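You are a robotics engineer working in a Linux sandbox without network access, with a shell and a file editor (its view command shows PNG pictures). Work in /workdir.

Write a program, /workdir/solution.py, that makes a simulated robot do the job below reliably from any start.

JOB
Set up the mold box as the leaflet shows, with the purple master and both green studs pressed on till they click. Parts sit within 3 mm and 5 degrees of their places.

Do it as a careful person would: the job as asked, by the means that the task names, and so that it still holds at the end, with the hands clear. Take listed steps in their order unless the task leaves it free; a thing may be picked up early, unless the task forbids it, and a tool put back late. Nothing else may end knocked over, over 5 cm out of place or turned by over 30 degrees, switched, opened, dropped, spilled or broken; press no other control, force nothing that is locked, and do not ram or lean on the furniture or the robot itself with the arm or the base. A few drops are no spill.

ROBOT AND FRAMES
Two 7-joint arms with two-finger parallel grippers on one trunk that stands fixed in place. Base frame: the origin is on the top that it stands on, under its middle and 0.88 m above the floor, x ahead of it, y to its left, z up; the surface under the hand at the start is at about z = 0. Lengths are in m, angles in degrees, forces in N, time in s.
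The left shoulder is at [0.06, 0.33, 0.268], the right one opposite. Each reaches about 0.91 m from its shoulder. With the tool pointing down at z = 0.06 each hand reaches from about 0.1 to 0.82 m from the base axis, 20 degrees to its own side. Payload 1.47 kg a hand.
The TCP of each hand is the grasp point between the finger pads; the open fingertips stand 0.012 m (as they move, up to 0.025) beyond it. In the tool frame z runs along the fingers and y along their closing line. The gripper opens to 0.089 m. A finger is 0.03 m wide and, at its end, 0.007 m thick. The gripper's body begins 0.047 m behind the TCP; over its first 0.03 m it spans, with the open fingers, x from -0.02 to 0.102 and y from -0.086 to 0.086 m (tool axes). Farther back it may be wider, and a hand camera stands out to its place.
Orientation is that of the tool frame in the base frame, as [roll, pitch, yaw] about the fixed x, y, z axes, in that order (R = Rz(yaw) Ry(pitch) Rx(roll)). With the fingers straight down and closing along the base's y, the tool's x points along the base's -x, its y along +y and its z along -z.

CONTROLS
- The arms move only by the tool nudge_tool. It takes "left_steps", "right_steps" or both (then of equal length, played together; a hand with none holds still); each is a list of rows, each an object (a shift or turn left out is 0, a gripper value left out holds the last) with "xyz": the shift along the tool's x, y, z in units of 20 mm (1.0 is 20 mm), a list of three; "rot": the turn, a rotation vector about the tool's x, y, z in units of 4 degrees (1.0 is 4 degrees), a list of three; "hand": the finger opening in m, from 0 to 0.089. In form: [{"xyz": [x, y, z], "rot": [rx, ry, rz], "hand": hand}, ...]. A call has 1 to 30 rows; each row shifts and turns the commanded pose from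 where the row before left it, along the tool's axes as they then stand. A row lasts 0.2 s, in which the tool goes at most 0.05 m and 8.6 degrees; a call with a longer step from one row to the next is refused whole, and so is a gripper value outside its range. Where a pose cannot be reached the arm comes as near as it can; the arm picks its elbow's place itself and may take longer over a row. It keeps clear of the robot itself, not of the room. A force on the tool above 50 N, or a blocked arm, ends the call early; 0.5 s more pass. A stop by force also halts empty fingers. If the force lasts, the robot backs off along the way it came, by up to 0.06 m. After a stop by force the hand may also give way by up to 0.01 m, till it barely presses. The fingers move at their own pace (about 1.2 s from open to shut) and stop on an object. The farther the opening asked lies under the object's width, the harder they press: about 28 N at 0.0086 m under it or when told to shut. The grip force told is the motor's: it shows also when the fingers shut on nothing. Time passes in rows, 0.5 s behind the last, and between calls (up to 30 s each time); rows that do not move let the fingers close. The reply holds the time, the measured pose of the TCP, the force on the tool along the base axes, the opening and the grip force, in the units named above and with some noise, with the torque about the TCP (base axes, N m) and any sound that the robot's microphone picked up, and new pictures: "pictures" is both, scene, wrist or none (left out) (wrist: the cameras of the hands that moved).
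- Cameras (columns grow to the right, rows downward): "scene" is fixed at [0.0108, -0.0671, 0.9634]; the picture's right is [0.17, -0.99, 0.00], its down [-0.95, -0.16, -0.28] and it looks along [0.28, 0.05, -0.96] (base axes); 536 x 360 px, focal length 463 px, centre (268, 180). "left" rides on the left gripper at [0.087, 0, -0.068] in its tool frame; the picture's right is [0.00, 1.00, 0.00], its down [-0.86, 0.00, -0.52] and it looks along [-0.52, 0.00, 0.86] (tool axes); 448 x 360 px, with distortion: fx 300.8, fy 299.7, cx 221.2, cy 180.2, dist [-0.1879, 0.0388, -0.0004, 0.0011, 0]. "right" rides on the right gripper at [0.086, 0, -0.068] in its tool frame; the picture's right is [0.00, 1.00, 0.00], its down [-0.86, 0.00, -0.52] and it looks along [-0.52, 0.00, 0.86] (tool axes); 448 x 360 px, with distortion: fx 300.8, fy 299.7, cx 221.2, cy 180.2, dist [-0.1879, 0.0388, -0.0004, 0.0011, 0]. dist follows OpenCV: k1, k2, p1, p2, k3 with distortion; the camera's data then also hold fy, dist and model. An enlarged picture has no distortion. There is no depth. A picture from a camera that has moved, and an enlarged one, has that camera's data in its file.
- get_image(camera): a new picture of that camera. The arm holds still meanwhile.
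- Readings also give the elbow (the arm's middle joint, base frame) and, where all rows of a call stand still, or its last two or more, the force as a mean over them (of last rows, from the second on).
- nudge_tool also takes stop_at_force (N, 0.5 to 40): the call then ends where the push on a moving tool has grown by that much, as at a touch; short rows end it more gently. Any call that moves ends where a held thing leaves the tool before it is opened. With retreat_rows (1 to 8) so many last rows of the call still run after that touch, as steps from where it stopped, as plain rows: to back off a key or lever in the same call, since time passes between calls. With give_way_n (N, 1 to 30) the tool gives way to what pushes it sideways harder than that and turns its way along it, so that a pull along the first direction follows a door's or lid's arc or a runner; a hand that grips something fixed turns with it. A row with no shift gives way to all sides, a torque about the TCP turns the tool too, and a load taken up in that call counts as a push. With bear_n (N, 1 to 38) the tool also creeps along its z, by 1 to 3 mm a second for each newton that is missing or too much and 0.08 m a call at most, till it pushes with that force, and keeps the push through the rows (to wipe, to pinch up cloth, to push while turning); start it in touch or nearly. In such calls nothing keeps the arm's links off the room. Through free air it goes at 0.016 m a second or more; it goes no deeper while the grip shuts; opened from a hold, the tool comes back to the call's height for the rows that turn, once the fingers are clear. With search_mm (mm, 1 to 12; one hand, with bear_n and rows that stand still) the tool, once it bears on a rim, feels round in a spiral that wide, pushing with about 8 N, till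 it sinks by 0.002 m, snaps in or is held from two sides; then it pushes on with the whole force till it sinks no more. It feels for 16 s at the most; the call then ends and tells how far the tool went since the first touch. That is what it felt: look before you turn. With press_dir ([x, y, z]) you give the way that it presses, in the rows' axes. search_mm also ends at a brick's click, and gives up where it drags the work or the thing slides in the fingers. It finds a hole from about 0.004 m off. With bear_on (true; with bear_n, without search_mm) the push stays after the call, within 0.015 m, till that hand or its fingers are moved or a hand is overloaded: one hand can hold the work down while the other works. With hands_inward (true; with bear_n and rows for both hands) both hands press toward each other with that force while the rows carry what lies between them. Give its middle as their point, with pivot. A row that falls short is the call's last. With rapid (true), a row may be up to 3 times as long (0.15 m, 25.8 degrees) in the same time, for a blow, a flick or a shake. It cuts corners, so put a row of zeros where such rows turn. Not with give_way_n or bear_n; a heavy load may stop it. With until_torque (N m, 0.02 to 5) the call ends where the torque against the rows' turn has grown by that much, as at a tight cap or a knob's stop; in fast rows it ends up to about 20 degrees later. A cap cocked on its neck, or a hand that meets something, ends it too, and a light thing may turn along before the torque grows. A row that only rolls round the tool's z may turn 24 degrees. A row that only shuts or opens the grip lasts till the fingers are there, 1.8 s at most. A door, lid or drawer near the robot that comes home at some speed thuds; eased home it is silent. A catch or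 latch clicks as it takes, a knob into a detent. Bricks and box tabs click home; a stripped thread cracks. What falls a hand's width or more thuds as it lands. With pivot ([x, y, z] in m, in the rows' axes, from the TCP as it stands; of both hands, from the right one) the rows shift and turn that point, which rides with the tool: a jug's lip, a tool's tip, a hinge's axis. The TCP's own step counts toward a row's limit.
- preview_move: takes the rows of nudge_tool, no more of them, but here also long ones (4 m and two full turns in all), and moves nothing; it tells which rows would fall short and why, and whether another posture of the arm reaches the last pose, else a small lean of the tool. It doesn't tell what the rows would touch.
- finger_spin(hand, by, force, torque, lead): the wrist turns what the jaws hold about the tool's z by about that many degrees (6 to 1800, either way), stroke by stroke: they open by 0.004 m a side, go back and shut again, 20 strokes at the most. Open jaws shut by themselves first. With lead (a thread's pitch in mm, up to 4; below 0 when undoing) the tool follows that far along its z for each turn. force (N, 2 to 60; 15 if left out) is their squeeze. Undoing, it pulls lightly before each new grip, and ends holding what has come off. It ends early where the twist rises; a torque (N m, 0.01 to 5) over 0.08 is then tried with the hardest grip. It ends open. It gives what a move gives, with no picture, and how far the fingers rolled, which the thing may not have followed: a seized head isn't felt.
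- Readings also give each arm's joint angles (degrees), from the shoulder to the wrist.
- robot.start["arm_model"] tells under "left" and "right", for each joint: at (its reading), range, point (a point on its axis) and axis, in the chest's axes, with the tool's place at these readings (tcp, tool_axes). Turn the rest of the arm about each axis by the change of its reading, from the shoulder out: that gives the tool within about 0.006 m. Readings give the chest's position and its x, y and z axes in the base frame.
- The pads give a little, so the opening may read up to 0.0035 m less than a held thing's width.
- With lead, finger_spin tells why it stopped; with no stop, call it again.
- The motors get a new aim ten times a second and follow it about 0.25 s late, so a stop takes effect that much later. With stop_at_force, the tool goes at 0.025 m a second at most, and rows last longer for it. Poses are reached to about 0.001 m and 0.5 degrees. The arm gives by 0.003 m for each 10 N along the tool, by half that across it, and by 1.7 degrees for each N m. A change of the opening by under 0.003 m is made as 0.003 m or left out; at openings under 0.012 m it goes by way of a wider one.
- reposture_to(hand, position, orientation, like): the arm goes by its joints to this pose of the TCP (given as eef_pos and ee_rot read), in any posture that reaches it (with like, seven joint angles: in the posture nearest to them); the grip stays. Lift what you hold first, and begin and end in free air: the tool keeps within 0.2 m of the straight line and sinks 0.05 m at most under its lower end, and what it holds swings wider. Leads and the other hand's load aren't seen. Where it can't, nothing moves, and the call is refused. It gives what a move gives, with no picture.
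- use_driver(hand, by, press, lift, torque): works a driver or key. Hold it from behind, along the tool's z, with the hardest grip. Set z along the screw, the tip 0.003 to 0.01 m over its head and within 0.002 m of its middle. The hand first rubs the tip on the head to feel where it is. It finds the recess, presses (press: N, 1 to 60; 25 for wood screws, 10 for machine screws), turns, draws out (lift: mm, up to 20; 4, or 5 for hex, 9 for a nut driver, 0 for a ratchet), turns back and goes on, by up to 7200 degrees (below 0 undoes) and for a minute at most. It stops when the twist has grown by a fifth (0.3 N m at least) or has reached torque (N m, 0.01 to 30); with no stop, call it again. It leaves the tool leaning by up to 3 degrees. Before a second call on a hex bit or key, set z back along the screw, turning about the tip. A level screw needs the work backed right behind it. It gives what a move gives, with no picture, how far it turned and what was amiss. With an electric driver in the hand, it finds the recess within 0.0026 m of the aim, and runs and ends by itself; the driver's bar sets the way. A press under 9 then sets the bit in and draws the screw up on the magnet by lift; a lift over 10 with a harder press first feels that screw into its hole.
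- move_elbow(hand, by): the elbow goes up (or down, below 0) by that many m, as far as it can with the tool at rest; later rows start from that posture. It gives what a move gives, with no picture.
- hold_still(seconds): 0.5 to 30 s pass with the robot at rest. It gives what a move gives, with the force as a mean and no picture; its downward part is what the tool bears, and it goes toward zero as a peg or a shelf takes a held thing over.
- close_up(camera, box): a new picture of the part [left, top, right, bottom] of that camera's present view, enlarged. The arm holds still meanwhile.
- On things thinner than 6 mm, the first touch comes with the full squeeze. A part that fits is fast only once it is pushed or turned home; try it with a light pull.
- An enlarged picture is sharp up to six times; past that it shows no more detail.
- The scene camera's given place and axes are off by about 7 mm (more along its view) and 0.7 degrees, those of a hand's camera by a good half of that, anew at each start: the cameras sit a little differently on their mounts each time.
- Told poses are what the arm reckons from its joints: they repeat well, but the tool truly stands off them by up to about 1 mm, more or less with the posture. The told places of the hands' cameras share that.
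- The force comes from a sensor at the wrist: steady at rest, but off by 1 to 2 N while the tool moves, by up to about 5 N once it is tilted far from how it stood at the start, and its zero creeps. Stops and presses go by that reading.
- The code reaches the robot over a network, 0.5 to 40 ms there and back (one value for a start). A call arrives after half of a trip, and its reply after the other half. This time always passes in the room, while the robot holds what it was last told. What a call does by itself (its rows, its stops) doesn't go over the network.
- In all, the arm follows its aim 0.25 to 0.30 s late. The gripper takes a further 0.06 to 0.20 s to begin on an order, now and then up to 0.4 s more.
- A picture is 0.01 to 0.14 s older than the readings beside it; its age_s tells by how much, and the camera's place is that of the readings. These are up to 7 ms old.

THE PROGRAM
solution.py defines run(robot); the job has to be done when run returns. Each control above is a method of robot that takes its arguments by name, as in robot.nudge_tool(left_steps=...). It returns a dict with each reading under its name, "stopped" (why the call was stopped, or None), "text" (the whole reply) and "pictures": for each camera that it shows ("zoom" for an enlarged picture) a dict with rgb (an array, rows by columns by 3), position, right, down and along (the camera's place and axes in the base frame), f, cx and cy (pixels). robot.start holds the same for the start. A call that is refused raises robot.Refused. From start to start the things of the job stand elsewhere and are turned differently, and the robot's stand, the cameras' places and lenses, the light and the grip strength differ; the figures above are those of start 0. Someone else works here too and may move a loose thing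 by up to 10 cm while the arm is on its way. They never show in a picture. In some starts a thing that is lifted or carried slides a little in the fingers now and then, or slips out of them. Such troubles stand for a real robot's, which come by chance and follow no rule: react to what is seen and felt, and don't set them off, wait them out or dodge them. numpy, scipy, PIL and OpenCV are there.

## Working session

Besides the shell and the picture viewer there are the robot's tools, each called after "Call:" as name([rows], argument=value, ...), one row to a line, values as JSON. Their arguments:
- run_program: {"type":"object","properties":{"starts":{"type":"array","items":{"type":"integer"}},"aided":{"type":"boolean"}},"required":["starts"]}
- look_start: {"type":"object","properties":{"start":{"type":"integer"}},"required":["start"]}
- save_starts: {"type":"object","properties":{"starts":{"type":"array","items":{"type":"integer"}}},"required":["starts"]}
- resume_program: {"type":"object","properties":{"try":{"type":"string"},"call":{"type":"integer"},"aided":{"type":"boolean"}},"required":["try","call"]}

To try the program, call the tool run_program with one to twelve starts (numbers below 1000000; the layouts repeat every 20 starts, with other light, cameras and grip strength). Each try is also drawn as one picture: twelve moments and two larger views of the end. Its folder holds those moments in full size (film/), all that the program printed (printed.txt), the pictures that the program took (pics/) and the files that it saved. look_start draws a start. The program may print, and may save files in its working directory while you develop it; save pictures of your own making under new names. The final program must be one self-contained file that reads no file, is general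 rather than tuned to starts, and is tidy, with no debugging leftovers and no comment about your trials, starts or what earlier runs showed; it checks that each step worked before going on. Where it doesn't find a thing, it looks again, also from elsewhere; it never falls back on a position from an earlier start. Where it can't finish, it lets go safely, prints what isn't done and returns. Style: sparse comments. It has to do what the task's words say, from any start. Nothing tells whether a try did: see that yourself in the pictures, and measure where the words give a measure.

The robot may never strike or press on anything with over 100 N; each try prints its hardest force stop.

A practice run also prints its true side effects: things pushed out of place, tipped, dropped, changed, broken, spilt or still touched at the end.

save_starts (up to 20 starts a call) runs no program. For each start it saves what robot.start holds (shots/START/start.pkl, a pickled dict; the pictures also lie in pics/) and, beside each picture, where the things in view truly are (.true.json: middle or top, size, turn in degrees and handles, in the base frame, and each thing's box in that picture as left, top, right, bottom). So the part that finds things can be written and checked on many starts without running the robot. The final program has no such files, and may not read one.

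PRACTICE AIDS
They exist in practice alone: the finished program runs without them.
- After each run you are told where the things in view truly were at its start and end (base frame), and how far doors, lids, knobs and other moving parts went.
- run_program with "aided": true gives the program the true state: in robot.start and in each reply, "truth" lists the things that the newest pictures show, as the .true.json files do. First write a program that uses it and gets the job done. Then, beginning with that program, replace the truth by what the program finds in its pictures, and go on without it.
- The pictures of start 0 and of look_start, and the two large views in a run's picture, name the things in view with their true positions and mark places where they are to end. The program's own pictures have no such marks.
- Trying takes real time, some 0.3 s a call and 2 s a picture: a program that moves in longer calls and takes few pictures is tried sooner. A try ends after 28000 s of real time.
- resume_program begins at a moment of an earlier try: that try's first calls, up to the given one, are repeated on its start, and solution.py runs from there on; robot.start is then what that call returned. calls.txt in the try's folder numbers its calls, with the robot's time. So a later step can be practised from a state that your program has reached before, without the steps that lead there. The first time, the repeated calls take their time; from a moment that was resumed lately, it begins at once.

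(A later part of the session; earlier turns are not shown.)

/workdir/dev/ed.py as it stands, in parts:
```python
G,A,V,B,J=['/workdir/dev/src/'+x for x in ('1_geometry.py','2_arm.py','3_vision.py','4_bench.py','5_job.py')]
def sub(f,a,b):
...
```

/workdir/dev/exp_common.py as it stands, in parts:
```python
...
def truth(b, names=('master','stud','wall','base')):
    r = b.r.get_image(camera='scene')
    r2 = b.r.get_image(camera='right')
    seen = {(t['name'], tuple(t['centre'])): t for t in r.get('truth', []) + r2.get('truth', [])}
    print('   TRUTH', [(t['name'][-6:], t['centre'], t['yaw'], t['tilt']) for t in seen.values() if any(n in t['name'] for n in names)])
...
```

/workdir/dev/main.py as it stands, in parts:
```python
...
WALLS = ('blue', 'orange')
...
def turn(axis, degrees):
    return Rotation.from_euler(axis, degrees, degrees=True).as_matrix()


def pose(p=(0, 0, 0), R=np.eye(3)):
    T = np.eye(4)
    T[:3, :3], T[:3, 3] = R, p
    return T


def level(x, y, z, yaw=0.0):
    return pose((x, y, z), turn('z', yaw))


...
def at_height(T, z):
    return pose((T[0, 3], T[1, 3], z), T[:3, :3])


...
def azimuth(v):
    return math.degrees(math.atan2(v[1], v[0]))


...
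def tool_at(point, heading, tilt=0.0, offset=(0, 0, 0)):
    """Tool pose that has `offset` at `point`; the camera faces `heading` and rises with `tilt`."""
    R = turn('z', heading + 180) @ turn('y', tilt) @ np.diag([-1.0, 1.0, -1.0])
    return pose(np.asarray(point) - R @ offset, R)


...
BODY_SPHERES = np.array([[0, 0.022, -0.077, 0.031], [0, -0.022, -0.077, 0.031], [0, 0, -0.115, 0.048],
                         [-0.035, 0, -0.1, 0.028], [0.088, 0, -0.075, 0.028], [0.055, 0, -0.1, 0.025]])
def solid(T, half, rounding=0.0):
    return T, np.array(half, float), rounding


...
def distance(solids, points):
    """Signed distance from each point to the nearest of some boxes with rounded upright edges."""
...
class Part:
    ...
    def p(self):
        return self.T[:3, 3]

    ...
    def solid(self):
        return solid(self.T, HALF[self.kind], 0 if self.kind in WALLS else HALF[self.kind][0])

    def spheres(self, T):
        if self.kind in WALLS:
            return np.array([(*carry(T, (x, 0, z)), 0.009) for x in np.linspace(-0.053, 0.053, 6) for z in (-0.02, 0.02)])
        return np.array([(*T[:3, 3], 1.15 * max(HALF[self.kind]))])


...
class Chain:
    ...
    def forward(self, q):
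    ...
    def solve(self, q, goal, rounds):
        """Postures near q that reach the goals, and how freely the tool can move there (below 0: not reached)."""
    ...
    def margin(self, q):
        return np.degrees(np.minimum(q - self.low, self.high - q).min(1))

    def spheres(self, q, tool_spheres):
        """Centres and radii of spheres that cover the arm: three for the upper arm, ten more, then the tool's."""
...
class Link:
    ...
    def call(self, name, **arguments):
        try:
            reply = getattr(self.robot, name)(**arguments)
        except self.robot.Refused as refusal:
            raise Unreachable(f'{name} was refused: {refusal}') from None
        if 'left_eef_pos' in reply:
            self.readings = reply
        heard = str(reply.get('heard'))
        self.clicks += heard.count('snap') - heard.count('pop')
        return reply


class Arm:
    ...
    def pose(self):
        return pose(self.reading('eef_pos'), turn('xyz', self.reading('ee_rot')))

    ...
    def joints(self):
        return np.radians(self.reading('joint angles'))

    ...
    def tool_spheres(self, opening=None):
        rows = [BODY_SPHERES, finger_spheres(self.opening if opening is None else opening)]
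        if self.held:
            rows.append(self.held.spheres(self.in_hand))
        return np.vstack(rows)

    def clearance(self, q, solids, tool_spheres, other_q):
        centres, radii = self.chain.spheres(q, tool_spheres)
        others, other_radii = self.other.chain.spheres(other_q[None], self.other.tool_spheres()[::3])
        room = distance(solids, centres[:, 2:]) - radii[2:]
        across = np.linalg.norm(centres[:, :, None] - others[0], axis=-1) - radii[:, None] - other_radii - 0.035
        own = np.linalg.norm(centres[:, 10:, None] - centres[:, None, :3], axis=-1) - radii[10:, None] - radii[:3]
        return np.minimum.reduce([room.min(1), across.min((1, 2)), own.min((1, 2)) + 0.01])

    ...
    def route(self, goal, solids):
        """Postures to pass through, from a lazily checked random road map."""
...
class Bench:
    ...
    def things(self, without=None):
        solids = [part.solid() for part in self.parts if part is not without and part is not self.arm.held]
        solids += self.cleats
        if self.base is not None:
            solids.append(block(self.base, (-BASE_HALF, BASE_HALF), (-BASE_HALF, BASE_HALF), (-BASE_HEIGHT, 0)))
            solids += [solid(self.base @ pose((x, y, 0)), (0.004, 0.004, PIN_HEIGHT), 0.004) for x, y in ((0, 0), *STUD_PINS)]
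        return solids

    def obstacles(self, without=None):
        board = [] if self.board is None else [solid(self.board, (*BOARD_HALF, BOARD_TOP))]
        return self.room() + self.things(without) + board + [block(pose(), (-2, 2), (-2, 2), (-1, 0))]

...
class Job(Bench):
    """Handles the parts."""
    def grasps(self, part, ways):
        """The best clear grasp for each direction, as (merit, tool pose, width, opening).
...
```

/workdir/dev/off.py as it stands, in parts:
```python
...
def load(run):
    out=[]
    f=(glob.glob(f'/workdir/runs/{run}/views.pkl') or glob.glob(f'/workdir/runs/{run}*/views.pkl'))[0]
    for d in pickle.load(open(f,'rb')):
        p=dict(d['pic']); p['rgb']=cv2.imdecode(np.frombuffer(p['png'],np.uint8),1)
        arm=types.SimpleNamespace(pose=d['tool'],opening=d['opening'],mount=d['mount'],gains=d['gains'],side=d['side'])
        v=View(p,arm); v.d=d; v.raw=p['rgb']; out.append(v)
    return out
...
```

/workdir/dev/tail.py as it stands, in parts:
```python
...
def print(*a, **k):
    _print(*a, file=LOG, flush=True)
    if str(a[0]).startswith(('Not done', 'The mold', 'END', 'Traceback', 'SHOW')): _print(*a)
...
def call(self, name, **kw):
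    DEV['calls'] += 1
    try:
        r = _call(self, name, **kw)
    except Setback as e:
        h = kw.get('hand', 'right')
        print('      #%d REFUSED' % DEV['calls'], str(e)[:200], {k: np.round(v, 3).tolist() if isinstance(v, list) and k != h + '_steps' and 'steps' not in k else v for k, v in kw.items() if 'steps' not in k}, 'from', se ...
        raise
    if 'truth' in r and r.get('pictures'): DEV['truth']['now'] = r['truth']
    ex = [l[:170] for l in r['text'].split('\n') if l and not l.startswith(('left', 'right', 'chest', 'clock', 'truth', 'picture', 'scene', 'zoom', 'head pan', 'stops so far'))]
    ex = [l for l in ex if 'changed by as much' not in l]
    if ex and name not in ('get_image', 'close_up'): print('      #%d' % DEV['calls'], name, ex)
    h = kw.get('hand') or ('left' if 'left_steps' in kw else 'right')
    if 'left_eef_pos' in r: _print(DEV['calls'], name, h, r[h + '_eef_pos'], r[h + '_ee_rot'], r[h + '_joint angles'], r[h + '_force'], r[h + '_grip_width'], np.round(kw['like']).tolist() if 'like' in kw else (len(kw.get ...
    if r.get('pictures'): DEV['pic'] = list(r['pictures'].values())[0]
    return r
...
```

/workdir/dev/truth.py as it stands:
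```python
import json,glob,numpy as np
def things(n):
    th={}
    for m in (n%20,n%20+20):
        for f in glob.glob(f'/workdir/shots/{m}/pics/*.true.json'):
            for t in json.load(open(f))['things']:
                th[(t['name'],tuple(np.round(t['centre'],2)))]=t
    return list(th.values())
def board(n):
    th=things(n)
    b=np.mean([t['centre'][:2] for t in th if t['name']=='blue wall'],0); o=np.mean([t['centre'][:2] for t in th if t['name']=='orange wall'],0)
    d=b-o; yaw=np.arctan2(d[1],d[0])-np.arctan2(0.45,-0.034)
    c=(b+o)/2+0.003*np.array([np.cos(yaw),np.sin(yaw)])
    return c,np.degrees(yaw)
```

Call:
run_program(starts=[1,2,4,7,9,18], aided=true)

```text
start 1: the program ran to its end; ended at 200 s after 140 calls; force stops 0; side effects: none; picture: runs/017_start1/film.png
truly, at the start (base frame, m): grooved base middle [0.275, 0.113, 0.022], turned -92.0 degrees; blue wall middle [0.247, 0.369, 0.036], turned -2.0 degrees; orange wall middle [0.268, -0.082, 0.036], turned -2.0 degrees; blue wall middle [0.246, 0.309, 0.036], turned -2.0 degrees; orange wall middle [0.267, -0.142, 0.036], turned -2.0 degrees; paperweight master middle [0.192, -0.037, 0.023], turned -143.0 degrees; locating stud middle [0.176, 0.275, 0.016], turned 134.0 degrees; locating stud middle [0.244, -0.014, 0.016], turned 36.0 degrees; paint shaker rubber cup middle [0.453, 0.33, 0.082], slid to -0.0 (shut 0.0, open 0.004); mold box leaflet middle [0.491, 0.039, 0.133], turned -91.0 degrees; paint shaker plug middle [0.673, 0.25, 0.24], turned -90.0 degrees; paint shaker middle [0.453, 0.33, 0.035], turned -90.0 degrees; ultraviolet lamp middle [0.418, -0.32, 0.048], turned -90.0 degrees; resin stirrer plug middle [0.673, 0.45, 0.24], turned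 -90.0 degrees; ultraviolet lamp start button middle [0.368, -0.385, 0.1], slid to -0.0 (shut 0.0, open 0.003); ultraviolet lamp tray middle [0.375, -0.32, 0.019], slid to 0.0 (shut 0.0, open 0.13)
truly, at the end (base frame, m): grooved base middle [0.275, 0.113, 0.022], turned -92.0 degrees; blue wall middle [0.247, 0.369, 0.036], turned -2.0 degrees; orange wall middle [0.268, -0.082, 0.036], turned -2.0 degrees; blue wall middle [0.246, 0.309, 0.036], turned -2.0 degrees; orange wall middle [0.267, -0.142, 0.036], turned -2.0 degrees; paperweight master middle [0.275, 0.113, 0.041], turned -103.0 degrees; locating stud middle [0.177, 0.276, 0.016], turned 45.0 degrees; locating stud middle [0.25, 0.139, 0.036], turned -115.0 degrees; mold making board middle [0.26, 0.113, 0.01], turned -92.0 degrees; paint shaker rubber cup middle [0.453, 0.33, 0.082], slid to -0.0 (shut 0.0, open 0.004); paint shaker middle [0.453, 0.33, 0.035], turned -90.0 degrees; solvent pad middle [0.218, 0.56, 0.012], turned -90.0 degrees; resin stirrer paddle middle [0.348, 0.55, 0.184], turned to 0.0 degrees (shut 0.0, open 360.0); mold box leaflet middle [0.491, 0.039, 0.133], turned -91.0 degrees; ultraviolet lamp start button middle [0.368, -0.385, 0.1], slid to -0.0 (shut 0.0, open 0.003); resin stirrer middle [0.383, 0.55, 0.185], turned -90.0 degrees
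truly, parts that move: paint shaker rubber cup slides from 0 (shut) to 4 (open) mm: -0 at the start, -0 to -0 on the way, -0 at the end; ultraviolet lamp start button slides from 0 (shut) to 3 (open) mm: -0 at the start, -0 to -0 on the way, -0 at the end; ultraviolet lamp tray slides from 0 (shut) to 130 (open) mm: 0 at the start, 0 to 0 on the way, 0 at the end; resin stirrer power switch turns from 0 (shut) to 40 (open) degrees: -0 at the start, -0 to -0 on the way, -0 at the end; resin stirrer paddle turns from 0 (shut) to 360 (open) degrees: 0 at the start, 0 to 0 on the way, 0 at the end
Not done: too many setbacks
END calls 140 views 40 cpu 7

start 2: the program ran to its end; ended at 530 s after 363 calls; force stops 0; side effects: none; picture: runs/017_start2/film.png
truly, at the start (base frame, m): grooved base middle [0.198, -0.1, 0.022], turned -94.0 degrees; blue wall middle [0.265, 0.248, 0.036], turned 0.0 degrees; orange wall middle [0.299, -0.202, 0.036], turned 0.0 degrees; blue wall middle [0.265, 0.188, 0.036], turned 0.0 degrees; orange wall middle [0.299, -0.262, 0.036], turned 0.0 degrees; paperweight master middle [0.209, 0.135, 0.023], turned 123.0 degrees; ultraviolet lamp start button middle [0.368, -0.485, 0.1], slid to -0.0 (shut 0.0, open 0.003); mold box leaflet middle [0.508, -0.079, 0.133], turned -90.0 degrees; ultraviolet lamp middle [0.418, -0.42, 0.048], turned -90.0 degrees; paint shaker plug middle [0.673, 0.15, 0.24], turned -90.0 degrees; ultraviolet lamp plug middle [0.672, -0.52, 0.24], turned -90.0 degrees; ultraviolet lamp tray middle [0.375, -0.42, 0.019], slid to 0.0 (shut 0.0, open 0.13); coaster mold middle [0.382, -0.66, 0.01], turned -180.0 degrees; felt wiping block middle [0.523, -0.62, 0.017], turned -90.0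 degrees; resin pendant middle [0.233, -0.62, 0.004], turned 180.0 degrees; ultraviolet lamp cord middle [0.625, -0.497, 0.061]
truly, at the end (base frame, m): grooved base middle [0.233, -0.1, 0.022], turned -95.0 degrees; blue wall middle [0.273, -0.102, 0.048], turned 85.0 degrees; orange wall middle [0.229, -0.139, 0.048], turned -5.0 degrees; blue wall middle [0.193, -0.095, 0.048], turned -95.0 degrees; orange wall middle [0.237, -0.059, 0.048], turned 175.0 degrees; paperweight master middle [0.233, -0.1, 0.041], turned 78.0 degrees; locating stud middle [0.256, -0.128, 0.036], turned 48.0 degrees; locating stud middle [0.21, -0.072, 0.036], turned 36.0 degrees; resin stirrer head middle [0.396, 0.45, 0.299], slid to 0.0 (shut 0.0, open 0.11); resin stirrer paddle middle [0.348, 0.45, 0.184], turned to 0.0 degrees (shut 0.0, open 360.0); ultraviolet lamp start button middle [0.368, -0.485, 0.1], slid to -0.0 (shut 0.0, open 0.003); paint shaker rubber cup middle [0.453, 0.23, 0.082], slid to -0.0 (shut 0.0, open 0.004); ultraviolet lamp middle [0.418, -0.42, 0.048], turned -90.0 degrees; resin stirrer plug middle [0.673, 0.35, 0.24], turned -90.0 degrees; resin stirrer middle [0.383, 0.45, 0.185], turned -90.0 degrees; ultraviolet lamp tray middle [0.375, -0.42, 0.019], slid to 0.0 (shut 0.0, open 0.13)
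truly, parts that move: ultraviolet lamp start button slides from 0 (shut) to 3 (open) mm: -0 at the start, -0 to -0 on the way, -0 at the end; ultraviolet lamp tray slides from 0 (shut) to 130 (open) mm: 0 at the start, 0 to 0 on the way, 0 at the end; paint shaker rubber cup slides from 0 (shut) to 4 (open) mm: -0 at the start, -0 to -0 on the way, -0 at the end; resin stirrer head slides from 0 (shut) to 110 (open) mm: 0 at the start, 0 to 0 on the way, 0 at the end; resin stirrer paddle turns from 0 (shut) to 360 (open) degrees: 0 at the start, 0 to 0 on the way, 0 at the end; resin stirrer power switch turns from 0 (shut) to 40 (open) degrees: -0 at the start, -0 to -0 on the way, -0 at the end; resin bench first stack first drawer slides from 0 (shut) to 380 (open) mm: 0 at the start, 0 to 0 on the way, 0 at the end
The mold box is set up.
END calls 363 views 82 cpu 14

start 4: the program ran to its end; ended at 529 s after 363 calls; force stops 0; side effects: none; picture: runs/017_start4/film.png
truly, at the start (base frame, m): grooved base middle [0.145, -0.1, 0.022], turned -9.0 degrees; blue wall middle [0.215, 0.245, 0.036], turned 0.0 degrees; orange wall middle [0.249, -0.205, 0.036], turned 0.0 degrees; blue wall middle [0.215, 0.185, 0.036], turned 0.0 degrees; orange wall middle [0.249, -0.265, 0.036], turned 0.0 degrees; paperweight master middle [0.126, 0.047, 0.02], turned 34.0 degrees; locating stud middle [0.26, -0.173, 0.016], turned 124.0 degrees; locating stud middle [0.329, -0.148, 0.016], turned 125.0 degrees; mold box leaflet middle [0.486, -0.079, 0.133], turned -90.0 degrees; ultraviolet lamp start button middle [0.318, -0.485, 0.1], slid to -0.0 (shut 0.0, open 0.003); ultraviolet lamp plug middle [0.622, -0.52, 0.24], turned -90.0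 degrees; ultraviolet lamp middle [0.368, -0.42, 0.048], turned -90.0 degrees; paint shaker rubber cup middle [0.403, 0.23, 0.082], slid to -0.0 (shut 0.0, open 0.004); mold making board middle [0.235, -0.01, 0.01], turned -90.0 degrees; paint shaker cord middle [0.577, 0.167, 0.062]; paint shaker middle [0.403, 0.23, 0.035], turned -90.0 degrees
truly, at the end (base frame, m): grooved base middle [0.181, -0.099, 0.022], turned -13.0 degrees; blue wall middle [0.19, -0.059, 0.048], turned -13.0 degrees; orange wall middle [0.22, -0.107, 0.048], turned -103.0 degrees; blue wall middle [0.173, -0.137, 0.048], turned 167.0 degrees; orange wall middle [0.25, -0.265, 0.036], turned 0.0 degrees; paperweight master middle [0.181, -0.099, 0.041], turned 89.0 degrees; locating stud middle [0.151, -0.118, 0.036], turned 73.0 degrees; locating stud middle [0.212, -0.08, 0.036], turned 54.0 degrees; resin stirrer head middle [0.346, 0.45, 0.299], slid to 0.0 (shut 0.0, open 0.11); ultraviolet lamp middle [0.368, -0.42, 0.048], turned -90.0 degrees; ultraviolet lamp tray middle [0.325, -0.42, 0.019], slid to 0.0 (shut 0.0, open 0.13); ultraviolet lamp start button middle [0.318, -0.485, 0.1], slid to -0.0 (shut 0.0, open 0.003); resin stirrer paddle middle [0.298, 0.45, 0.184], turned to 0.0 degrees (shut 0.0, open 360.0); mold making board middle [0.236, -0.01, 0.01], turned -90.0 degrees; mold box leaflet middle [0.486, -0.079, 0.133], turned -90.0 degrees; paint shaker rubber cup middle [0.403, 0.23, 0.082], slid to -0.0 (shut 0.0, open 0.004)
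truly, parts that move: ultraviolet lamp start button slides from 0 (shut) to 3 (open) mm: -0 at the start, -0 to -0 on the way, -0 at the end; paint shaker rubber cup slides from 0 (shut) to 4 (open) mm: -0 at the start, -0 to -0 on the way, -0 at the end; ultraviolet lamp tray slides from 0 (shut) to 130 (open) mm: 0 at the start, 0 to 0 on the way, 0 at the end; resin stirrer head slides from 0 (shut) to 110 (open) mm: 0 at the start, 0 to 0 on the way, 0 at the end; resin stirrer paddle turns from 0 (shut) to 360 (open) degrees: 0 at the start, 0 to 0 on the way, 0 at the end; resin stirrer power switch turns from 0 (shut) to 40 (open) degrees: -0 at the start, -0 to -0 on the way, -0 at the end
Not done: too many setbacks
END calls 363 views 77 cpu 17

start 7: the program ran to its end; ended at 468 s after 294 calls; force stops 0; side effects: mb key0 is still touched; picture: runs/017_start7/film.png
truly, at the start (base frame, m): grooved base middle [0.3, -0.01, 0.022], turned -90.0 degrees; blue wall middle [0.265, 0.245, 0.036], turned 0.0 degrees; orange wall middle [0.299, -0.205, 0.036], turned 0.0 degrees; blue wall middle [0.265, 0.185, 0.036], turned 0.0 degrees; orange wall middle [0.299, -0.265, 0.036], turned 0.0 degrees; paperweight master middle [0.224, -0.155, 0.023], turned -79.0 degrees; locating stud middle [0.163, 0.195, 0.007], turned -111.0 degrees; locating stud middle [0.334, -0.103, 0.016], turned -49.0 degrees; paint shaker plug middle [0.673, 0.15, 0.24], turned -90.0 degrees; paint shaker rubber cup middle [0.453, 0.23, 0.082], slid to -0.0 (shut 0.0, open 0.004); mold box leaflet middle [0.517, -0.073, 0.133], turned -88.0 degrees; paint shaker middle [0.453, 0.23, 0.035], turned -90.0 degrees; paint shaker cord middle [0.627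, 0.167, 0.062]; mold making board middle [0.285, -0.01, 0.01], turned -90.0 degrees; ultraviolet lamp middle [0.418, -0.42, 0.048], turned -90.0 degrees; ultraviolet lamp start button middle [0.368, -0.485, 0.1], slid to -0.0 (shut 0.0, open 0.003)
truly, at the end (base frame, m): grooved base middle [0.296, -0.008, 0.022], turned -90.0 degrees; blue wall middle [0.265, 0.245, 0.036], turned 0.0 degrees; orange wall middle [0.299, -0.205, 0.036], turned 0.0 degrees; blue wall middle [0.265, 0.185, 0.036], turned 0.0 degrees; orange wall middle [0.299, -0.265, 0.036], turned 0.0 degrees; paperweight master middle [0.296, -0.008, 0.041], turned -35.0 degrees; locating stud middle [0.302, -0.323, 0.472], turned 60.0 degrees; locating stud middle [0.271, 0.017, 0.036], turned -69.0 degrees; resin stirrer paddle middle [0.348, 0.45, 0.184], turned to 0.0 degrees (shut 0.0, open 360.0); resin stirrer head middle [0.396, 0.45, 0.299], slid to 0.0 (shut 0.0, open 0.11); paint shaker rubber cup middle [0.453, 0.23, 0.082], slid to -0.0 (shut 0.0, open 0.004); resin stirrer power switch middle [0.399, 0.398, 0.035], turned to -0.0 degrees (shut 0.0, open 40.0); solvent pad middle [0.218, 0.46, 0.012], turned -90.0 degrees; paint shaker middle [0.453, 0.23, 0.035], turned -90.0 degrees; resin stirrer middle [0.383, 0.45, 0.185], turned -90.0 degrees; ultraviolet lamp start button middle [0.368, -0.485, 0.1], slid to -0.0 (shut 0.0, open 0.003)
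truly, parts that move: paint shaker rubber cup slides from 0 (shut) to 4 (open) mm: -0 at the start, -0 to -0 on the way, -0 at the end; ultraviolet lamp start button slides from 0 (shut) to 3 (open) mm: -0 at the start, -0 to -0 on the way, -0 at the end; ultraviolet lamp tray slides from 0 (shut) to 130 (open) mm: 0 at the start, 0 to 0 on the way, 0 at the end; resin stirrer power switch turns from 0 (shut) to 40 (open) degrees: -0 at the start, -0 to -0 on the way, -0 at the end; resin bench first stack first drawer slides from 0 (shut) to 380 (open) mm: 0 at the start, 0 to 0 on the way, 0 at the end; resin stirrer paddle turns from 0 (shut) to 360 (open) degrees: 0 at the start, 0 to 0 on the way, 0 at the end; resin stirrer head slides from 0 (shut) to 110 (open) mm: 0 at the start, 0 to 0 on the way, 0 at the end
Not done: no loose stud was found
END calls 294 views 88 cpu 14

start 9: the program ran to its end; ended at 453 s after 295 calls; force stops 0; side effects: none; picture: runs/017_start9/film.png
truly, at the start (base frame, m): grooved base middle [0.207, 0.021, 0.022], turned 22.0 degrees; blue wall middle [0.255, 0.266, 0.036], turned -1.0 degrees; orange wall middle [0.285, -0.185, 0.036], turned -1.0 degrees; blue wall middle [0.255, 0.206, 0.036], turned -1.0 degrees; orange wall middle [0.284, -0.245, 0.036], turned -1.0 degrees; paperweight master middle [0.178, -0.225, 0.023], turned -106.0 degrees; locating stud middle [0.176, 0.235, 0.016], turned -52.0 degrees; locating stud middle [0.331, 0.03, 0.016], turned 110.0 degrees; paint shaker rubber cup middle [0.453, 0.23, 0.082], slid to -0.0 (shut 0.0, open 0.004); paint shaker plug middle [0.673, 0.15, 0.24], turned -90.0 degrees; paint shaker middle [0.453, 0.23, 0.035], turned -90.0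 degrees; paint shaker cord middle [0.627, 0.167, 0.062]; mold box leaflet middle [0.517, -0.06, 0.133], turned -92.0 degrees; resin stirrer head middle [0.396, 0.45, 0.299], slid to 0.0 (shut 0.0, open 0.11); resin stirrer paddle middle [0.348, 0.45, 0.184], turned to 0.0 degrees (shut 0.0, open 360.0); ultraviolet lamp start button middle [0.368, -0.485, 0.1], slid to -0.0 (shut 0.0, open 0.003)
truly, at the end (base frame, m): grooved base middle [0.217, 0.021, 0.022], turned 21.0 degrees; blue wall middle [0.253, 0.327, 0.008], turned -13.0 degrees; orange wall middle [0.285, -0.185, 0.036], turned -1.0 degrees; blue wall middle [0.202, 0.059, 0.048], turned 21.0 degrees; orange wall middle [0.284, -0.245, 0.036], turned -1.0 degrees; paperweight master middle [0.217, 0.021, 0.041], turned -28.0 degrees; locating stud middle [0.202, -0.012, 0.036], turned -73.0 degrees; locating stud middle [0.231, 0.054, 0.036], turned -28.0 degrees; resin stirrer paddle middle [0.348, 0.45, 0.184], turned to 0.0 degrees (shut 0.0, open 360.0); resin stirrer head middle [0.396, 0.45, 0.299], slid to 0.0 (shut 0.0, open 0.11); solvent pad middle [0.218, 0.46, 0.012], turned -90.0 degrees; paint shaker rubber cup middle [0.453, 0.23, 0.082], slid to -0.0 (shut 0.0, open 0.004); resin stirrer power switch middle [0.399, 0.398, 0.035], turned to -0.0 degrees (shut 0.0, open 40.0); resin stirrer middle [0.383, 0.45, 0.185], turned -90.0 degrees; paint shaker middle [0.453, 0.23, 0.035], turned -90.0 degrees; ultraviolet lamp start button middle [0.368, -0.485, 0.1], slid to -0.0 (shut 0.0, open 0.003)
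truly, parts that move: paint shaker rubber cup slides from 0 (shut) to 4 (open) mm: -0 at the start, -0 to -0 on the way, -0 at the end; resin stirrer head slides from 0 (shut) to 110 (open) mm: 0 at the start, 0 to 0 on the way, 0 at the end; resin stirrer paddle turns from 0 (shut) to 360 (open) degrees: 0 at the start, 0 to 0 on the way, 0 at the end; ultraviolet lamp start button slides from 0 (shut) to 3 (open) mm: -0 at the start, -0 to -0 on the way, -0 at the end; resin stirrer power switch turns from 0 (shut) to 40 (open) degrees: -0 at the start, -0 to -0 on the way, -0 at the end; ultraviolet lamp tray slides from 0 (shut) to 130 (open) mm: 0 at the start, 0 to 0 on the way, 0 at the end; resin bench first stack first drawer slides from 0 (shut) to 380 (open) mm: 0 at the start, 0 to 0 on the way, 0 at the end
Not done: no loose blue wall was found
END calls 295 views 76 cpu 12

start 18: the program ran to its end; ended at 188 s after 125 calls; force stops 0; side effects: none; picture: runs/017_start18/film.png
truly, at the start (base frame, m): grooved base middle [0.31, 0.018, 0.022], turned 17.0 degrees; blue wall middle [0.265, 0.245, 0.036], turned 0.0 degrees; orange wall middle [0.299, -0.205, 0.036], turned 0.0 degrees; blue wall middle [0.265, 0.185, 0.036], turned 0.0 degrees; orange wall middle [0.299, -0.265, 0.036], turned 0.0 degrees; paperweight master middle [0.188, -0.2, 0.023], turned -56.0 degrees; locating stud middle [0.165, 0.243, 0.009], turned -173.0 degrees; locating stud middle [0.232, -0.148, 0.016], turned 65.0 degrees; mold box leaflet middle [0.505, -0.07, 0.133], turned -90.0 degrees; paint shaker rubber cup middle [0.453, 0.23, 0.082], slid to -0.0 (shut 0.0, open 0.004); paint shaker plug middle [0.673, 0.15, 0.24], turned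 -90.0 degrees; ultraviolet lamp middle [0.418, -0.42, 0.048], turned -90.0 degrees; paint shaker middle [0.453, 0.23, 0.035], turned -90.0 degrees; resin stirrer head middle [0.396, 0.45, 0.299], slid to 0.0 (shut 0.0, open 0.11); mold making board middle [0.285, -0.01, 0.01], turned -90.0 degrees; ultraviolet lamp tray middle [0.375, -0.42, 0.019], slid to 0.0 (shut 0.0, open 0.13)
truly, at the end (base frame, m): grooved base middle [0.31, 0.017, 0.022], turned 17.0 degrees; blue wall middle [0.265, 0.245, 0.036], turned 0.0 degrees; orange wall middle [0.299, -0.205, 0.036], turned 0.0 degrees; blue wall middle [0.265, 0.185, 0.036], turned 0.0 degrees; orange wall middle [0.299, -0.265, 0.036], turned 0.0 degrees; paperweight master middle [0.31, 0.017, 0.041], turned -26.0 degrees; locating stud middle [0.165, 0.243, 0.009], turned -173.0 degrees; locating stud middle [0.327, 0.049, 0.036], turned -130.0 degrees; paint shaker rubber cup middle [0.453, 0.23, 0.082], slid to -0.0 (shut 0.0, open 0.004); solvent pad middle [0.218, 0.46, 0.012], turned -90.0 degrees; paint shaker middle [0.453, 0.23, 0.035], turned -90.0 degrees; mold making board middle [0.285, -0.01, 0.01], turned -90.0 degrees; resin stirrer paddle middle [0.348, 0.45, 0.184], turned to 0.0 degrees (shut 0.0, open 360.0); resin bench first stack first drawer middle [0.119, 0.326, -0.134], slid to 0.0 (shut 0.0, open 0.38); resin stirrer middle [0.383, 0.45, 0.185], turned -90.0 degrees; resin stirrer head middle [0.396, 0.45, 0.299], slid to 0.0 (shut 0.0, open 0.11)
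truly, parts that move: paint shaker rubber cup slides from 0 (shut) to 4 (open) mm: -0 at the start, -0 to -0 on the way, -0 at the end; resin stirrer head slides from 0 (shut) to 110 (open) mm: 0 at the start, 0 to 0 on the way, 0 at the end; ultraviolet lamp tray slides from 0 (shut) to 130 (open) mm: 0 at the start, 0 to 0 on the way, 0 at the end; resin stirrer paddle turns from 0 (shut) to 360 (open) degrees: 0 at the start, 0 to 0 on the way, 0 at the end; resin stirrer power switch turns from 0 (shut) to 40 (open) degrees: -0 at the start, -0 to -0 on the way, -0 at the end; resin bench first stack first drawer slides from 0 (shut) to 380 (open) mm: 0 at the start, 0 to 0 on the way, 0 at the end; ultraviolet lamp start button slides from 0 (shut) to 3 (open) mm: -0 at the start, -0 to -0 on the way, -0 at the end
Not done: too many setbacks
END calls 125 views 35 cpu 6
```

```bash
cd /workdir/runs; f(){ echo "== $1"; grep -v "shade\|fits\|touch\|^  base" 017_start$1/log.txt | cut -c1-$3 | tail -$2; }; f 1 13 200; f 18 9 170; f 9 14 170
```

```text
== 1
  inspect left stud [0.2729 0.1135 0.064 ] tilt 0 az 0 | err [-0.1  0.5  0. ] true [0.273, 0.113, 0.064] yaw -117 tilt 0
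  refine 0.08 n48 stud [0.2727 0.1137 0.064 ] tilt 0 az 0 | err [-0.3  0.7  0. ] true [0.273, 0.113, 0.064] yaw -117 tilt 0
  picked #121 left head -45 w 0.014 in_hand [ 0.0033 -0.      0.0187] q [ 59. -24. -14. 159.  -8.  45.   7.]
  HELD stud true-exp(tool) [ 0.7 -0.2 -0. ] tilt 0 exp 0 w 0.014 gf 28.2
  let go #128 [0.2474 0.1427 0.0543] part [0.2498 0.1402 0.0356] head -47 q [ 57. -20. -15. 170. -10.  29.   5.]
STEP #130 fit_on_pin ['stud', (-0.025, 0.025)] t=194 cpu=6
Setback: out of reach
Setback: out of reach
Setback: out of reach
Setback: out of reach
Setback: out of reach
Not done: too many setbacks
END calls 140 views 40 cpu 7
== 18
  let go #113 [0.3285 0.0514 0.0548] part [0.3273 0.0491 0.0362] head 62 q [ 41.   4.   5. 146.  -0.  30. 108.]
STEP #115 fit_on_pin ['stud', (-0.025, 0.025)] t=181 cpu=5
Setback: out of reach
Setback: out of reach
Setback: out of reach
Setback: out of reach
Setback: out of reach
Not done: too many setbacks
END calls 125 views 35 cpu 6
== 9
  refine 0.03 n48 blue [0.2535 0.2059 0.036 ] tilt 0 az 179 | err [-1.5 -0.1 -0. ] true [0.255, 0.206, 0.036] yaw -1 tilt 0
  refine 0.04 n48 blue [0.253  0.2057 0.036 ] tilt 0 az 180 | err [-2.  -0.3 -0. ] true [0.255, 0.206, 0.036] yaw -1 tilt 0
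  picked #201 left head -0 w 0.0059 in_hand [ 0.0003 -0.      0.0281] q [  2. -54.  32. 167.  28.  65.   9.]
  HELD blue true-exp(tool) [ 1.  -0.  -0.2] tilt 0 exp 0 w 0.0059 gf 27.0
  let go #210 [0.2015 0.0584 0.0762] part [0.2017 0.0585 0.0481] head 21 q [ -2. -37.  71. 158.  49.  48.  47.]
   seated blue err [-0.8  0.   0.6] true [0.202, 0.059, 0.048] yaw 21 tilt 0
STEP #213 fit_wall ['blue', (-0.04, 0, 90)] t=327 cpu=8
  refine 0.05 n48 blue [0.2538 0.2659 0.036 ] tilt 0 az -1 | err [-1.2 -0.1 -0. ] true [0.255, 0.266, 0.036] yaw -1 tilt 0
  refine 0.31 n48 blue [0.254  0.2657 0.036 ] tilt 0 az -1 | err [-1.  -0.3 -0. ] true [0.255, 0.266, 0.036] yaw -1 tilt 0
Setback: the blue wall slipped out of the fingers
      #224 reposture_to ['stopped (left hand): the held thing left the tool; the commanded pose is now the measured one']
Setback: the left arm did not get there: stopped (left hand): the held thing left the tool; the commanded pose is now the measured one
Not done: no loose blue wall was found
END calls 295 views 76 cpu 12
```

```bash
cd /workdir/runs; f(){ echo "== $1"; grep -v "shade\|fits\|^  base" 017_start$1/log.txt | cut -c1-$3 | tail -$2; }; f 7 42 150; f 4 22 170
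```

```text
== 7
STEP #31 calibrate [] t=57 cpu=2
calibrated right [-1.7  1.2  2.6] [ 0.16  0.04 -0.18] 0.21 [4, 4, 4, 4, 4, 4] err [ 0.1 -0.1 -0. ] true [0.3, -0.01, 0.022] yaw -90 tilt 0
STEP #46 find_parts [] t=79 cpu=2
survey board [ 0.285 -0.01 ] 0.0 base [ 0.3001 -0.0101  0.027 ] [('master', '[-1.9  1.7  0. ] t'), ('stud', '[-2.3  1.5  2. ] t'), ('orange', '[ 2.3 -
STEP #51 fit_on_pin ['master', (0, 0)] t=86 cpu=3
  inspect left master [ 0.2231 -0.1553  0.023 ] tilt 0 az 0 | err [-0.9 -0.3  0. ] true [0.224, -0.155, 0.023] yaw -79 tilt 0
  refine 0.11 n48 master [ 0.223  -0.1552  0.023 ] tilt 0 az 0 | err [-1.  -0.2  0. ] true [0.224, -0.155, 0.023] yaw -79 tilt 0
  picked #63 left head 135 w 0.0372 in_hand [-0.0005 -0.      0.0221] q [  32.   19.   43.  115.  -16.   52. -142.]
  HELD master true-exp(tool) [-1.2  0.1 -0.3] tilt 0 exp 0 w 0.0372 gf 28.0
      #69 touch 5 at [ 0.4 -0.  10.5]
      #70 nudge_tool ['the left tool went since the first touch: [-0.0046, 0.0025, 0.0003]', 'stopped in row 3 (left hand): it sank and bears again, o
  let go #70 [ 0.2943 -0.0077  0.0646] part [ 0.2951 -0.008   0.0425] head -180 q [  24.    6.   31.  142.   -6.   32. -120.]
      #74 touch 4 at [ 0.  -0.7  5.2]
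      #75 touch 20 at [ 0.3 -1.2 29.8]
      #76 nudge_tool ['heard: snap']
      #76 touch 38 at [ 0.3 -1.2 29. ]
STEP #77 fit_on_pin ['stud', (0.025, -0.025)] t=131 cpu=3
  inspect right stud [ 0.3356 -0.1027  0.016 ] tilt 90 az -51 | err [ 0.6 -0.7  0. ] true [0.335, -0.102, 0.016] yaw 40 tilt 90
  refine 0.02 n48 stud [ 0.3355 -0.1027  0.016 ] tilt 90 az -50 | err [ 0.5 -0.7  0. ] true [0.335, -0.102, 0.016] yaw 40 tilt 90
  picked #92 right head -50 w 0.0137 in_hand [-0.0046  0.      0.0203] q [  6. -14.  33. 148.  11.  44.  81.]
      #96 touch 2.5 at [ 0.3  0.  12.7]
  let go #96 [ 0.3061 -0.0226  0.0787] part [ 0.2976 -0.0078  0.0668] head 120 q [ -17.   24.   38.  140.   64.   61. -154.]
  inspect right stud [ 0.3005 -0.0134  0.064 ] tilt 0 az -0 | err [ 0.5 -0.4  0. ] true [0.3, -0.013, 0.064] yaw -69 tilt 0
  refine 0.01 n48 stud [ 0.3002 -0.013   0.064 ] tilt 0 az 0 | err [0.2 0.  0. ] true [0.3, -0.013, 0.064] yaw -69 tilt 0
  picked #110 right head 135 w 0.0141 in_hand [-0.0036  0.      0.0186] q [  4.  -6.  49. 141.   7.  43. -87.]
  HELD stud true-exp(tool) [ 0.9  0.  -0.6] tilt 0 exp 0 w 0.0141 gf 27.9
      #116 touch 5 at [0.3 0.4 2.8]
  let go #116 [0.2685 0.0198 0.0536] part [0.271  0.0173 0.035 ] head 135 q [  9.  11.  49. 141. -15.  32. -65.]
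      #120 touch 4 at [0.4 0.5 5.2]
      #121 nudge_tool ['heard: snap']
      #121 touch 20 at [ 0.7  1.  28.8]
STEP #122 fit_on_pin ['stud', (-0.025, 0.025)] t=199 cpu=5
  inspect right stud [0.1632 0.1953 0.007 ] tilt 90 az -21 | err [0.2 0.3 0. ] true [0.163, 0.195, 0.007] yaw -111 tilt 90
  refine 0.05 n48 stud [0.1629 0.1953 0.007 ] tilt 90 az -21 | err [-0.1  0.3  0. ] true [0.163, 0.195, 0.007] yaw -111 tilt 90
  picked #134 right head -21 w 0.0137 in_hand [0.0055 0.     0.0197] q [ 34.  30.  51. 109. -28.  55. 119.]
Setback: the stud slipped out of the fingers
Setback: the stud is not where it was
Setback: that was no stud
      #208 REFUSED reposture_to was refused: it found no way there; nothing moved {'hand': 'right', 'position': [0.252, -0.088, 0.246], 'orientation':
Setback: the stud is not where it was
Not done: no loose stud was found
END calls 294 views 88 cpu 14
== 4
  HELD orange true-exp(tool) [ 0.2  1.8 -0.6] tilt 1 exp 0 w 0.0059 gf 26.9
      #341 touch 3 at [0.3 0.5 5.1]
      #344 touch 7 at [ 0.1  0.3 29.4]
      #347 touch 7 at [-0.3 -0.2  9.3]
      #350 touch 7 at [-0.3 -0.6  5.3]
  let go #350 [ 0.2234 -0.108   0.0766] part [ 0.2233 -0.1082  0.0485] head -103 q [-12. -57.  73. 161.  63.  64. 111.]
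   seated orange err [ 2.7 -1.4  0.1] true [0.22, -0.107, 0.048] yaw -103 tilt 0
   seated blue err [ 2.9 -1.3  0.1] true [0.19, -0.059, 0.048] yaw -13 tilt 0
   seated blue err [ 1.6 -1.1  0.1] true [0.173, -0.137, 0.048] yaw 167 tilt 0
STEP #353 fit_wall ['orange', (0, -0.04, 0)] t=524 cpu=16
  refine 0.41 n48 orange [ 0.2519 -0.2658  0.036 ] tilt 0 az 0 | err [ 1.9 -0.8 -0. ] true [0.25, -0.265, 0.036] yaw 0 tilt 0
Setback: out of reach
  refine 0.40 n48 orange [ 0.252  -0.2657  0.036 ] tilt 0 az 0 | err [ 2.  -0.7 -0. ] true [0.25, -0.265, 0.036] yaw 0 tilt 0
Setback: out of reach
  refine 0.42 n48 orange [ 0.2519 -0.2654  0.036 ] tilt 0 az 0 | err [ 1.9 -0.4 -0. ] true [0.25, -0.265, 0.036] yaw 0 tilt 0
Setback: out of reach
  refine 0.52 n48 orange [ 0.2519 -0.2655  0.036 ] tilt 0 az 0 | err [ 1.9 -0.5 -0. ] true [0.25, -0.265, 0.036] yaw 0 tilt 0
Setback: out of reach
  refine 0.53 n48 orange [ 0.2519 -0.2655  0.036 ] tilt 0 az 0 | err [ 1.9 -0.5 -0. ] true [0.25, -0.265, 0.036] yaw 0 tilt 0
Setback: out of reach
Not done: too many setbacks
END calls 363 views 77 cpu 17
```

```bash
cd /workdir/runs; awk '$1>=218 && $1<=227' 017_start9/moves.txt | cut -c1-230; echo; awk '$1>=131 && $1<=142' 017_start7/moves.txt | cut -c1-230; grep -n "^22[0-4]\b" 017_start9/calls.txt | cut -c1-200
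```

```text
218 nudge_tool left [0.2615, 0.2656, 0.1592] [-180.0, -17.9, 179.0] [23.2, -33.4, -9.1, 156.7, -0.4, 73.7, -164.6] [-0.1, 0.2, 0.8] 0.0239 (1, None) None
220 nudge_tool left [0.2609, 0.2659, 0.1486] [-180.0, -17.9, 179.5] [23.1, -32.5, -9.4, 158.0, -0.3, 71.5, -164.4] [-0.1, 0.1, 0.5] 0.0239 (1, None) None
221 nudge_tool left [0.2611, 0.2658, 0.0618] [-180.0, -17.9, 179.5] [24.5, -18.5, -11.5, 164.8, 0.8, 50.8, -166.9] [-0.2, 0.4, 0.5] 0.0239 (18, 5) None
222 nudge_tool left [0.261, 0.2658, 0.0617] [-180.0, -17.9, 179.5] [24.5, -18.5, -11.4, 164.8, 0.8, 50.8, -166.9] [-0.1, 0.5, 0.6] 0.0059 (1, None) None
223 nudge_tool left [0.2613, 0.2658, 0.1451] [-180.0, -17.9, 179.5] [23.8, -32.1, -10.1, 158.3, -0.6, 70.7, -164.2] [0.1, 0.7, 0.4] 0.0004 (7, None) None
224 reposture_to left [0.2615, 0.2659, 0.145] [-180.0, -17.9, 179.5] [23.8, -32.0, -10.1, 158.3, -0.6, 70.7, -164.2] [0.0, 0.7, 0.2] 0.0 [28.0, -32.0, -4.0, 152.0, -5.0, 77.0, -64.0] stopped (left hand): the held thing left the to
225 reposture_to left [0.2722, 0.2485, 0.1813] [165.6, 9.0, -92.3] [25.8, -31.9, -1.8, 152.0, -3.7, 76.5, -65.4] [0.1, 0.4, 0.6] 0.0 [26.0, -32.0, -2.0, 152.0, -4.0, 76.0, -65.0] None
226 reposture_to left [0.2774, 0.2261, 0.2206] [-162.6, 7.7, 0.5] [29.7, -32.2, 4.7, 146.2, -7.8, 82.1, 34.8] [0.3, 0.4, 0.8] 0.0 [29.0, -32.0, 5.0, 146.0, -8.0, 82.0, 34.0] None
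227 reposture_to left [0.2734, 0.1993, 0.2612] [-179.8, -24.0, 90.0] [31.6, -32.2, 12.7, 140.0, -10.9, 87.9, 133.4] [-0.2, 0.0, 0.4] 0.0 [32.0, -32.0, 13.0, 140.0, -11.0, 88.0, 134.0] None

131 nudge_tool right [0.1577, 0.197, 0.115] [179.8, 0.2, -21.1] [34.5, 29.8, 50.7, 109.2, -27.9, 54.4, 119.4] [-0.6, 0.1, 0.5] 0.0319 (1, None) None
132 nudge_tool right [0.1579, 0.1977, 0.0268] [179.9, 0.2, -21.0] [39.8, 39.1, 43.2, 110.7, -37.1, 45.2, 125.0] [-0.3, 0.0, 0.5] 0.0319 (18, 5) None
133 nudge_tool right [0.158, 0.1976, 0.0267] [179.8, 0.2, -21.1] [39.8, 39.1, 43.2, 110.7, -37.1, 45.2, 125.0] [-0.2, 0.0, 0.6] 0.0137 (1, None) None
134 nudge_tool right [0.1581, 0.1974, 0.12] [179.9, 0.2, -21.1] [33.9, 29.5, 51.4, 109.0, -27.7, 55.1, 119.3] [-0.5, -0.2, 0.3] 0.0137 (8, None) None
135 reposture_to right [0.2047, 0.1559, 0.1203] [-179.9, 0.4, 79.9] [26.7, 22.4, 50.3, 116.2, -21.8, 51.6, 8.9] [-0.4, 0.0, 0.6] 0.0137 [27.0, 22.0, 50.0, 116.0, -21.0, 51.0, 8.0] None
136 reposture_to right [0.2509, 0.1098, 0.12] [-179.9, 0.0, 179.9] [19.5, 15.0, 48.7, 123.3, -15.3, 47.9, -102.2] [-0.5, 0.0, 0.6] 0.0137 [21.0, 15.0, 48.0, 123.0, -15.0, 48.0, -103.0] None
137 nudge_tool right [0.2502, 0.1094, 0.0475] [-179.8, -0.1, 179.9] [25.3, 24.7, 41.7, 125.2, -26.3, 39.0, -94.6] [-0.2, 0.0, 0.5] 0.0017 (15, 6) None
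138 nudge_tool right [0.25, 0.1093, 0.1148] [-179.8, -0.1, 179.9] [19.6, 15.7, 48.7, 123.6, -16.1, 47.3, -101.6] [-0.2, -0.2, 0.4] 0.0017 (6, None) None
139 reposture_to right [0.4141, -0.1304, 0.2738] [-166.6, 3.1, 162.0] [6.0, -7.5, 27.7, 115.9, -7.4, 79.5, -126.5] [-0.3, 0.0, 0.6] 0.0017 [10.0, -7.0, 24.0, 116.0, -8.0, 80.0, -126.0] None
140 reposture_to right [0.3094, -0.3303, 0.4386] [-174.7, -8.8, 149.4] [1.6, -29.9, -1.0, 107.9, -0.5, 112.2, -149.2] [-0.3, -0.2, 0.2] 0.0017 [0.0, -30.0, 0.0, 108.0, 0.0, 112.0, -150.0] None
141 reposture_to left [0.2364, 0.1091, 0.2603] [179.6, -24.2, -179.7] [22.0, -23.3, 14.2, 132.8, 18.6, 90.7, -148.8] [-0.9, -0.5, -0.7] 0.0 [20.0, -24.0, 15.0, 133.0, 19.0, 91.0, -150.0] None
220:220 336.0 s nudge_tool
221:221 340.2 s nudge_tool
222:222 341.5 s nudge_tool
223:223 343.5 s nudge_tool
224:224 344.2 s reposture_to
```

```bash
cd /workdir/dev; cat > fake.py <<'E'
import sys,pickle,types
sys.path.insert(0,'/workdir/dev')
import main
from main import *
import truth
np.set_printoptions(precision=4, suppress=True, linewidth=200)
KN={'paperweight master':'master','locating stud':'stud','blue wall':'blue','orange wall':'orange'}
class Robot:
    class Refused(Exception): pass
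    def __init__(s,n): s.start=dict(pickle.load(open(f'/workdir/shots/{n}/start.pkl','rb')))
def setq(arm,q):
    r=arm.link.readings=dict(arm.link.readings); T=arm.chain.forward(q[None])[2][0]
    r[arm.side+'_joint angles']=np.degrees(q).tolist(); r[arm.side+'_eef_pos']=T[:3,3].tolist()
    r[arm.side+'_ee_rot']=Rotation.from_matrix(T[:3,:3]).as_euler('xyz',degrees=True).tolist(); arm.aim=T
def travel(self,goal,solids,T=None):
    self.route(goal,solids); setq(self,goal)
def slide(self,T,step=0.03,stop=None):
    q=self.joints[None]
    for t in np.linspace(0,1,5)[1:]:
        q,e=self.chain.solve(q,pose(self.aim[:3,3]*(1-t)+t*T[:3,3],T[:3,:3])[None],10)
    setq(self,q[0]); return False
def grip(self,w):
    self.link.readings=dict(self.link.readings); self.link.readings[self.side+'_grip_width']=w if w else 0.014
Arm.travel,Arm.slide,Arm.grip=travel,slide,grip
def make(n,parts=True):
    j=Job(Robot(n)); c,yaw=truth.board(n); j.board=level(*c,0,yaw)
    for t in truth.things(n):
        if t['name']=='grooved base': j.base=level(*t['centre'][:2],0.027,t['yaw']+90)
        if t['name'] in KN:
            k=KN[t['name']]
            if k in WALLS: T=level(*t['centre'],t['yaw'])
            else: T=pose(t['centre'],turn('yz',(t['tilt'],t['yaw']-90 if t['tilt']==90 else 180)))
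            if not any(np.linalg.norm(p.p-T[:3,3])<0.01 for p in j.parts): j.parts.append(Part(k,T))
    j.cleats=[solid(at_height(p.T,0.01),(0.031,0.0095,0.01)) for p in j.parts if p.kind in WALLS]
    for a in j.arms: setq(a,a.REST); a.calibrated=True
    return j
def why(j,arm,T,n=60):
    """best-of constraints for a pose"""
    goals=np.repeat(T[None],n,0); q,_=arm.chain.solve(arm.random.uniform(*arm.SEEDS,(n,7)),goals,30)
    mid=(arm.chain.low+arm.chain.high)/2; q=(q-mid+np.pi)%(2*np.pi)-np.pi+mid
    q,e=arm.chain.solve(q,goals,5); m=arm.chain.margin(q)
    c,r=arm.chain.spheres(q,BODY_SPHERES); o,orr=arm.other.chain.spheres(arm.REST[None],arm.other.tool_spheres()[::3])
    room=distance(j.obstacles(),c[:,2:])-r[2:]
    ac=(np.linalg.norm(c[:,:,None]-o[0],axis=-1)-r[:,None]-orr).min((1,2))
    own=(np.linalg.norm(c[:,10:,None]-c[:,None,:3],axis=-1)-r[10:,None]-r[:3]).min((1,2))
    g=arm.clearance(q,j.obstacles(),BODY_SPHERES,arm.REST)
    s=np.where(e>0,np.minimum((g-0.003)/0.01,(m-6)/8),-99); i=s.argmax()
    return '%s q %s margin %.0f ease %.3f room %.3f(sphere %d) across %.3f own %.3f'%(arm.side,np.degrees(q[i]).round(),m[i],e[i],room[i].min(),room[i].argmin()+2,ac[i],own[i])
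E
cat > t5.py <<'E'
from fake import *
j=make(18); p=[p for p in j.parts if p.kind=='stud' and p.p[1]>0.2][0]
for h,t in ((135,0),(135,-20),(60,-20),(210,-20)):
    T=tool_at(p.p,h,t,(0,0,0.12))
    for a in j.arms: print(h,t,why(j,a,T))
j=make(4); p=[p for p in j.parts if p.kind=='orange' and p.p[1]<-0.25][0]
for g in j.grasps(p,[(f,t,0,0) for f in (0,180) for t in (0,-18,18)]):
    for a in j.arms: print(round(azimuth(g[1][:3,0])),g[1][:3,2].round(2),why(j,a,g[1]))
print(j.arms[0].chain.points.round(3))
E
python t5.py
```

```text
135 0 left q [ 20. -90.  23. 182.  23.  88. 155.] margin -6 ease 0.055 room -0.045(sphere 17) across 0.471 own -0.009
135 0 right q [ 78.  27.   2.  97.  -1.  56. -55.] margin 58 ease 0.080 room -0.045(sphere 17) across -0.009 own 0.387
135 -20 left q [  18.  -72.   -7.  180. -175.  -55.  -33.] margin -53 ease 0.058 room -0.076(sphere 18) across 0.518 own -0.070
135 -20 right q [-64. -55. 132.  69.  21.  82. -61.] margin -12 ease 0.055 room -0.076(sphere 18) across -0.070 own 0.410
60 -20 left q [-48. -83.  42. 175.  47. 106.  15.] margin 1 ease 0.067 room 0.024(sphere 14) across 0.298 own 0.041
60 -20 right q [ 60.  66.  45.  41. -31. 102.  29.] margin 21 ease 0.025 room 0.024(sphere 14) across 0.041 own 0.383
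210 -20 left q [  39. -117.   65.  179.   46.  109. -118.] margin -33 ease 0.056 room -0.043(sphere 3) across 0.401 own 0.025
210 -20 right q [ 38.  29.  55. 114. -55.  52. -85.] margin 54 ease 0.084 room 0.011(sphere 13) across 0.025 own 0.354
0 [ 0.  0. -1.] left q [ 56.  42.  21.  87. -18.  54.  83.] margin 48 ease 0.073 room 0.019(sphere 13) across 0.088 own 0.399
0 [ 0.  0. -1.] right q [ 70. -80. -71. 175. -71.  82.  65.] margin 2 ease 0.067 room 0.019(sphere 13) across 0.512 own 0.088
0 [ 0.31 -0.   -0.95] left q [ 88.  39. -12.  94. -14.  46.  88.] margin 48 ease 0.077 room 0.010(sphere 5) across 0.015 own 0.389
0 [ 0.31 -0.   -0.95] right q [ -19.  -31.   31.  171. -146.  -21.  160.] margin -19 ease 0.042 room 0.020(sphere 11) across 0.443 own 0.015
180 [ 0.  0. -1.] left q [ 39.  51.  46.  85. -40.  61. -86.] margin 39 ease 0.072 room 0.019(sphere 14) across 0.087 own 0.400
180 [ 0.  0. -1.] right q [  69.  -78.  -70.  175.  -70.   79. -115.] margin 2 ease 0.067 room 0.019(sphere 14) across 0.512 own 0.087
180 [ 0.31 -0.   -0.95] left q [ 71.  39.   8.  93. -31.  49. -82.] margin 51 ease 0.078 room 0.005(sphere 17) across 0.015 own 0.389
180 [ 0.31 -0.   -0.95] right q [  21. -102.  -82.  201.  -90.   85. -139.] margin -24 ease 0.000 room -0.032(sphere 6) across 0.493 own 0.016
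[[ 0.06   0.33   0.268]
 [ 0.06   0.33   0.268]
 [ 0.054  0.335  0.561]
 [ 0.091  0.298  0.562]
 [ 0.338  0.051  0.523]
 [ 0.338  0.051  0.523]
 [ 0.391 -0.002  0.426]]
```

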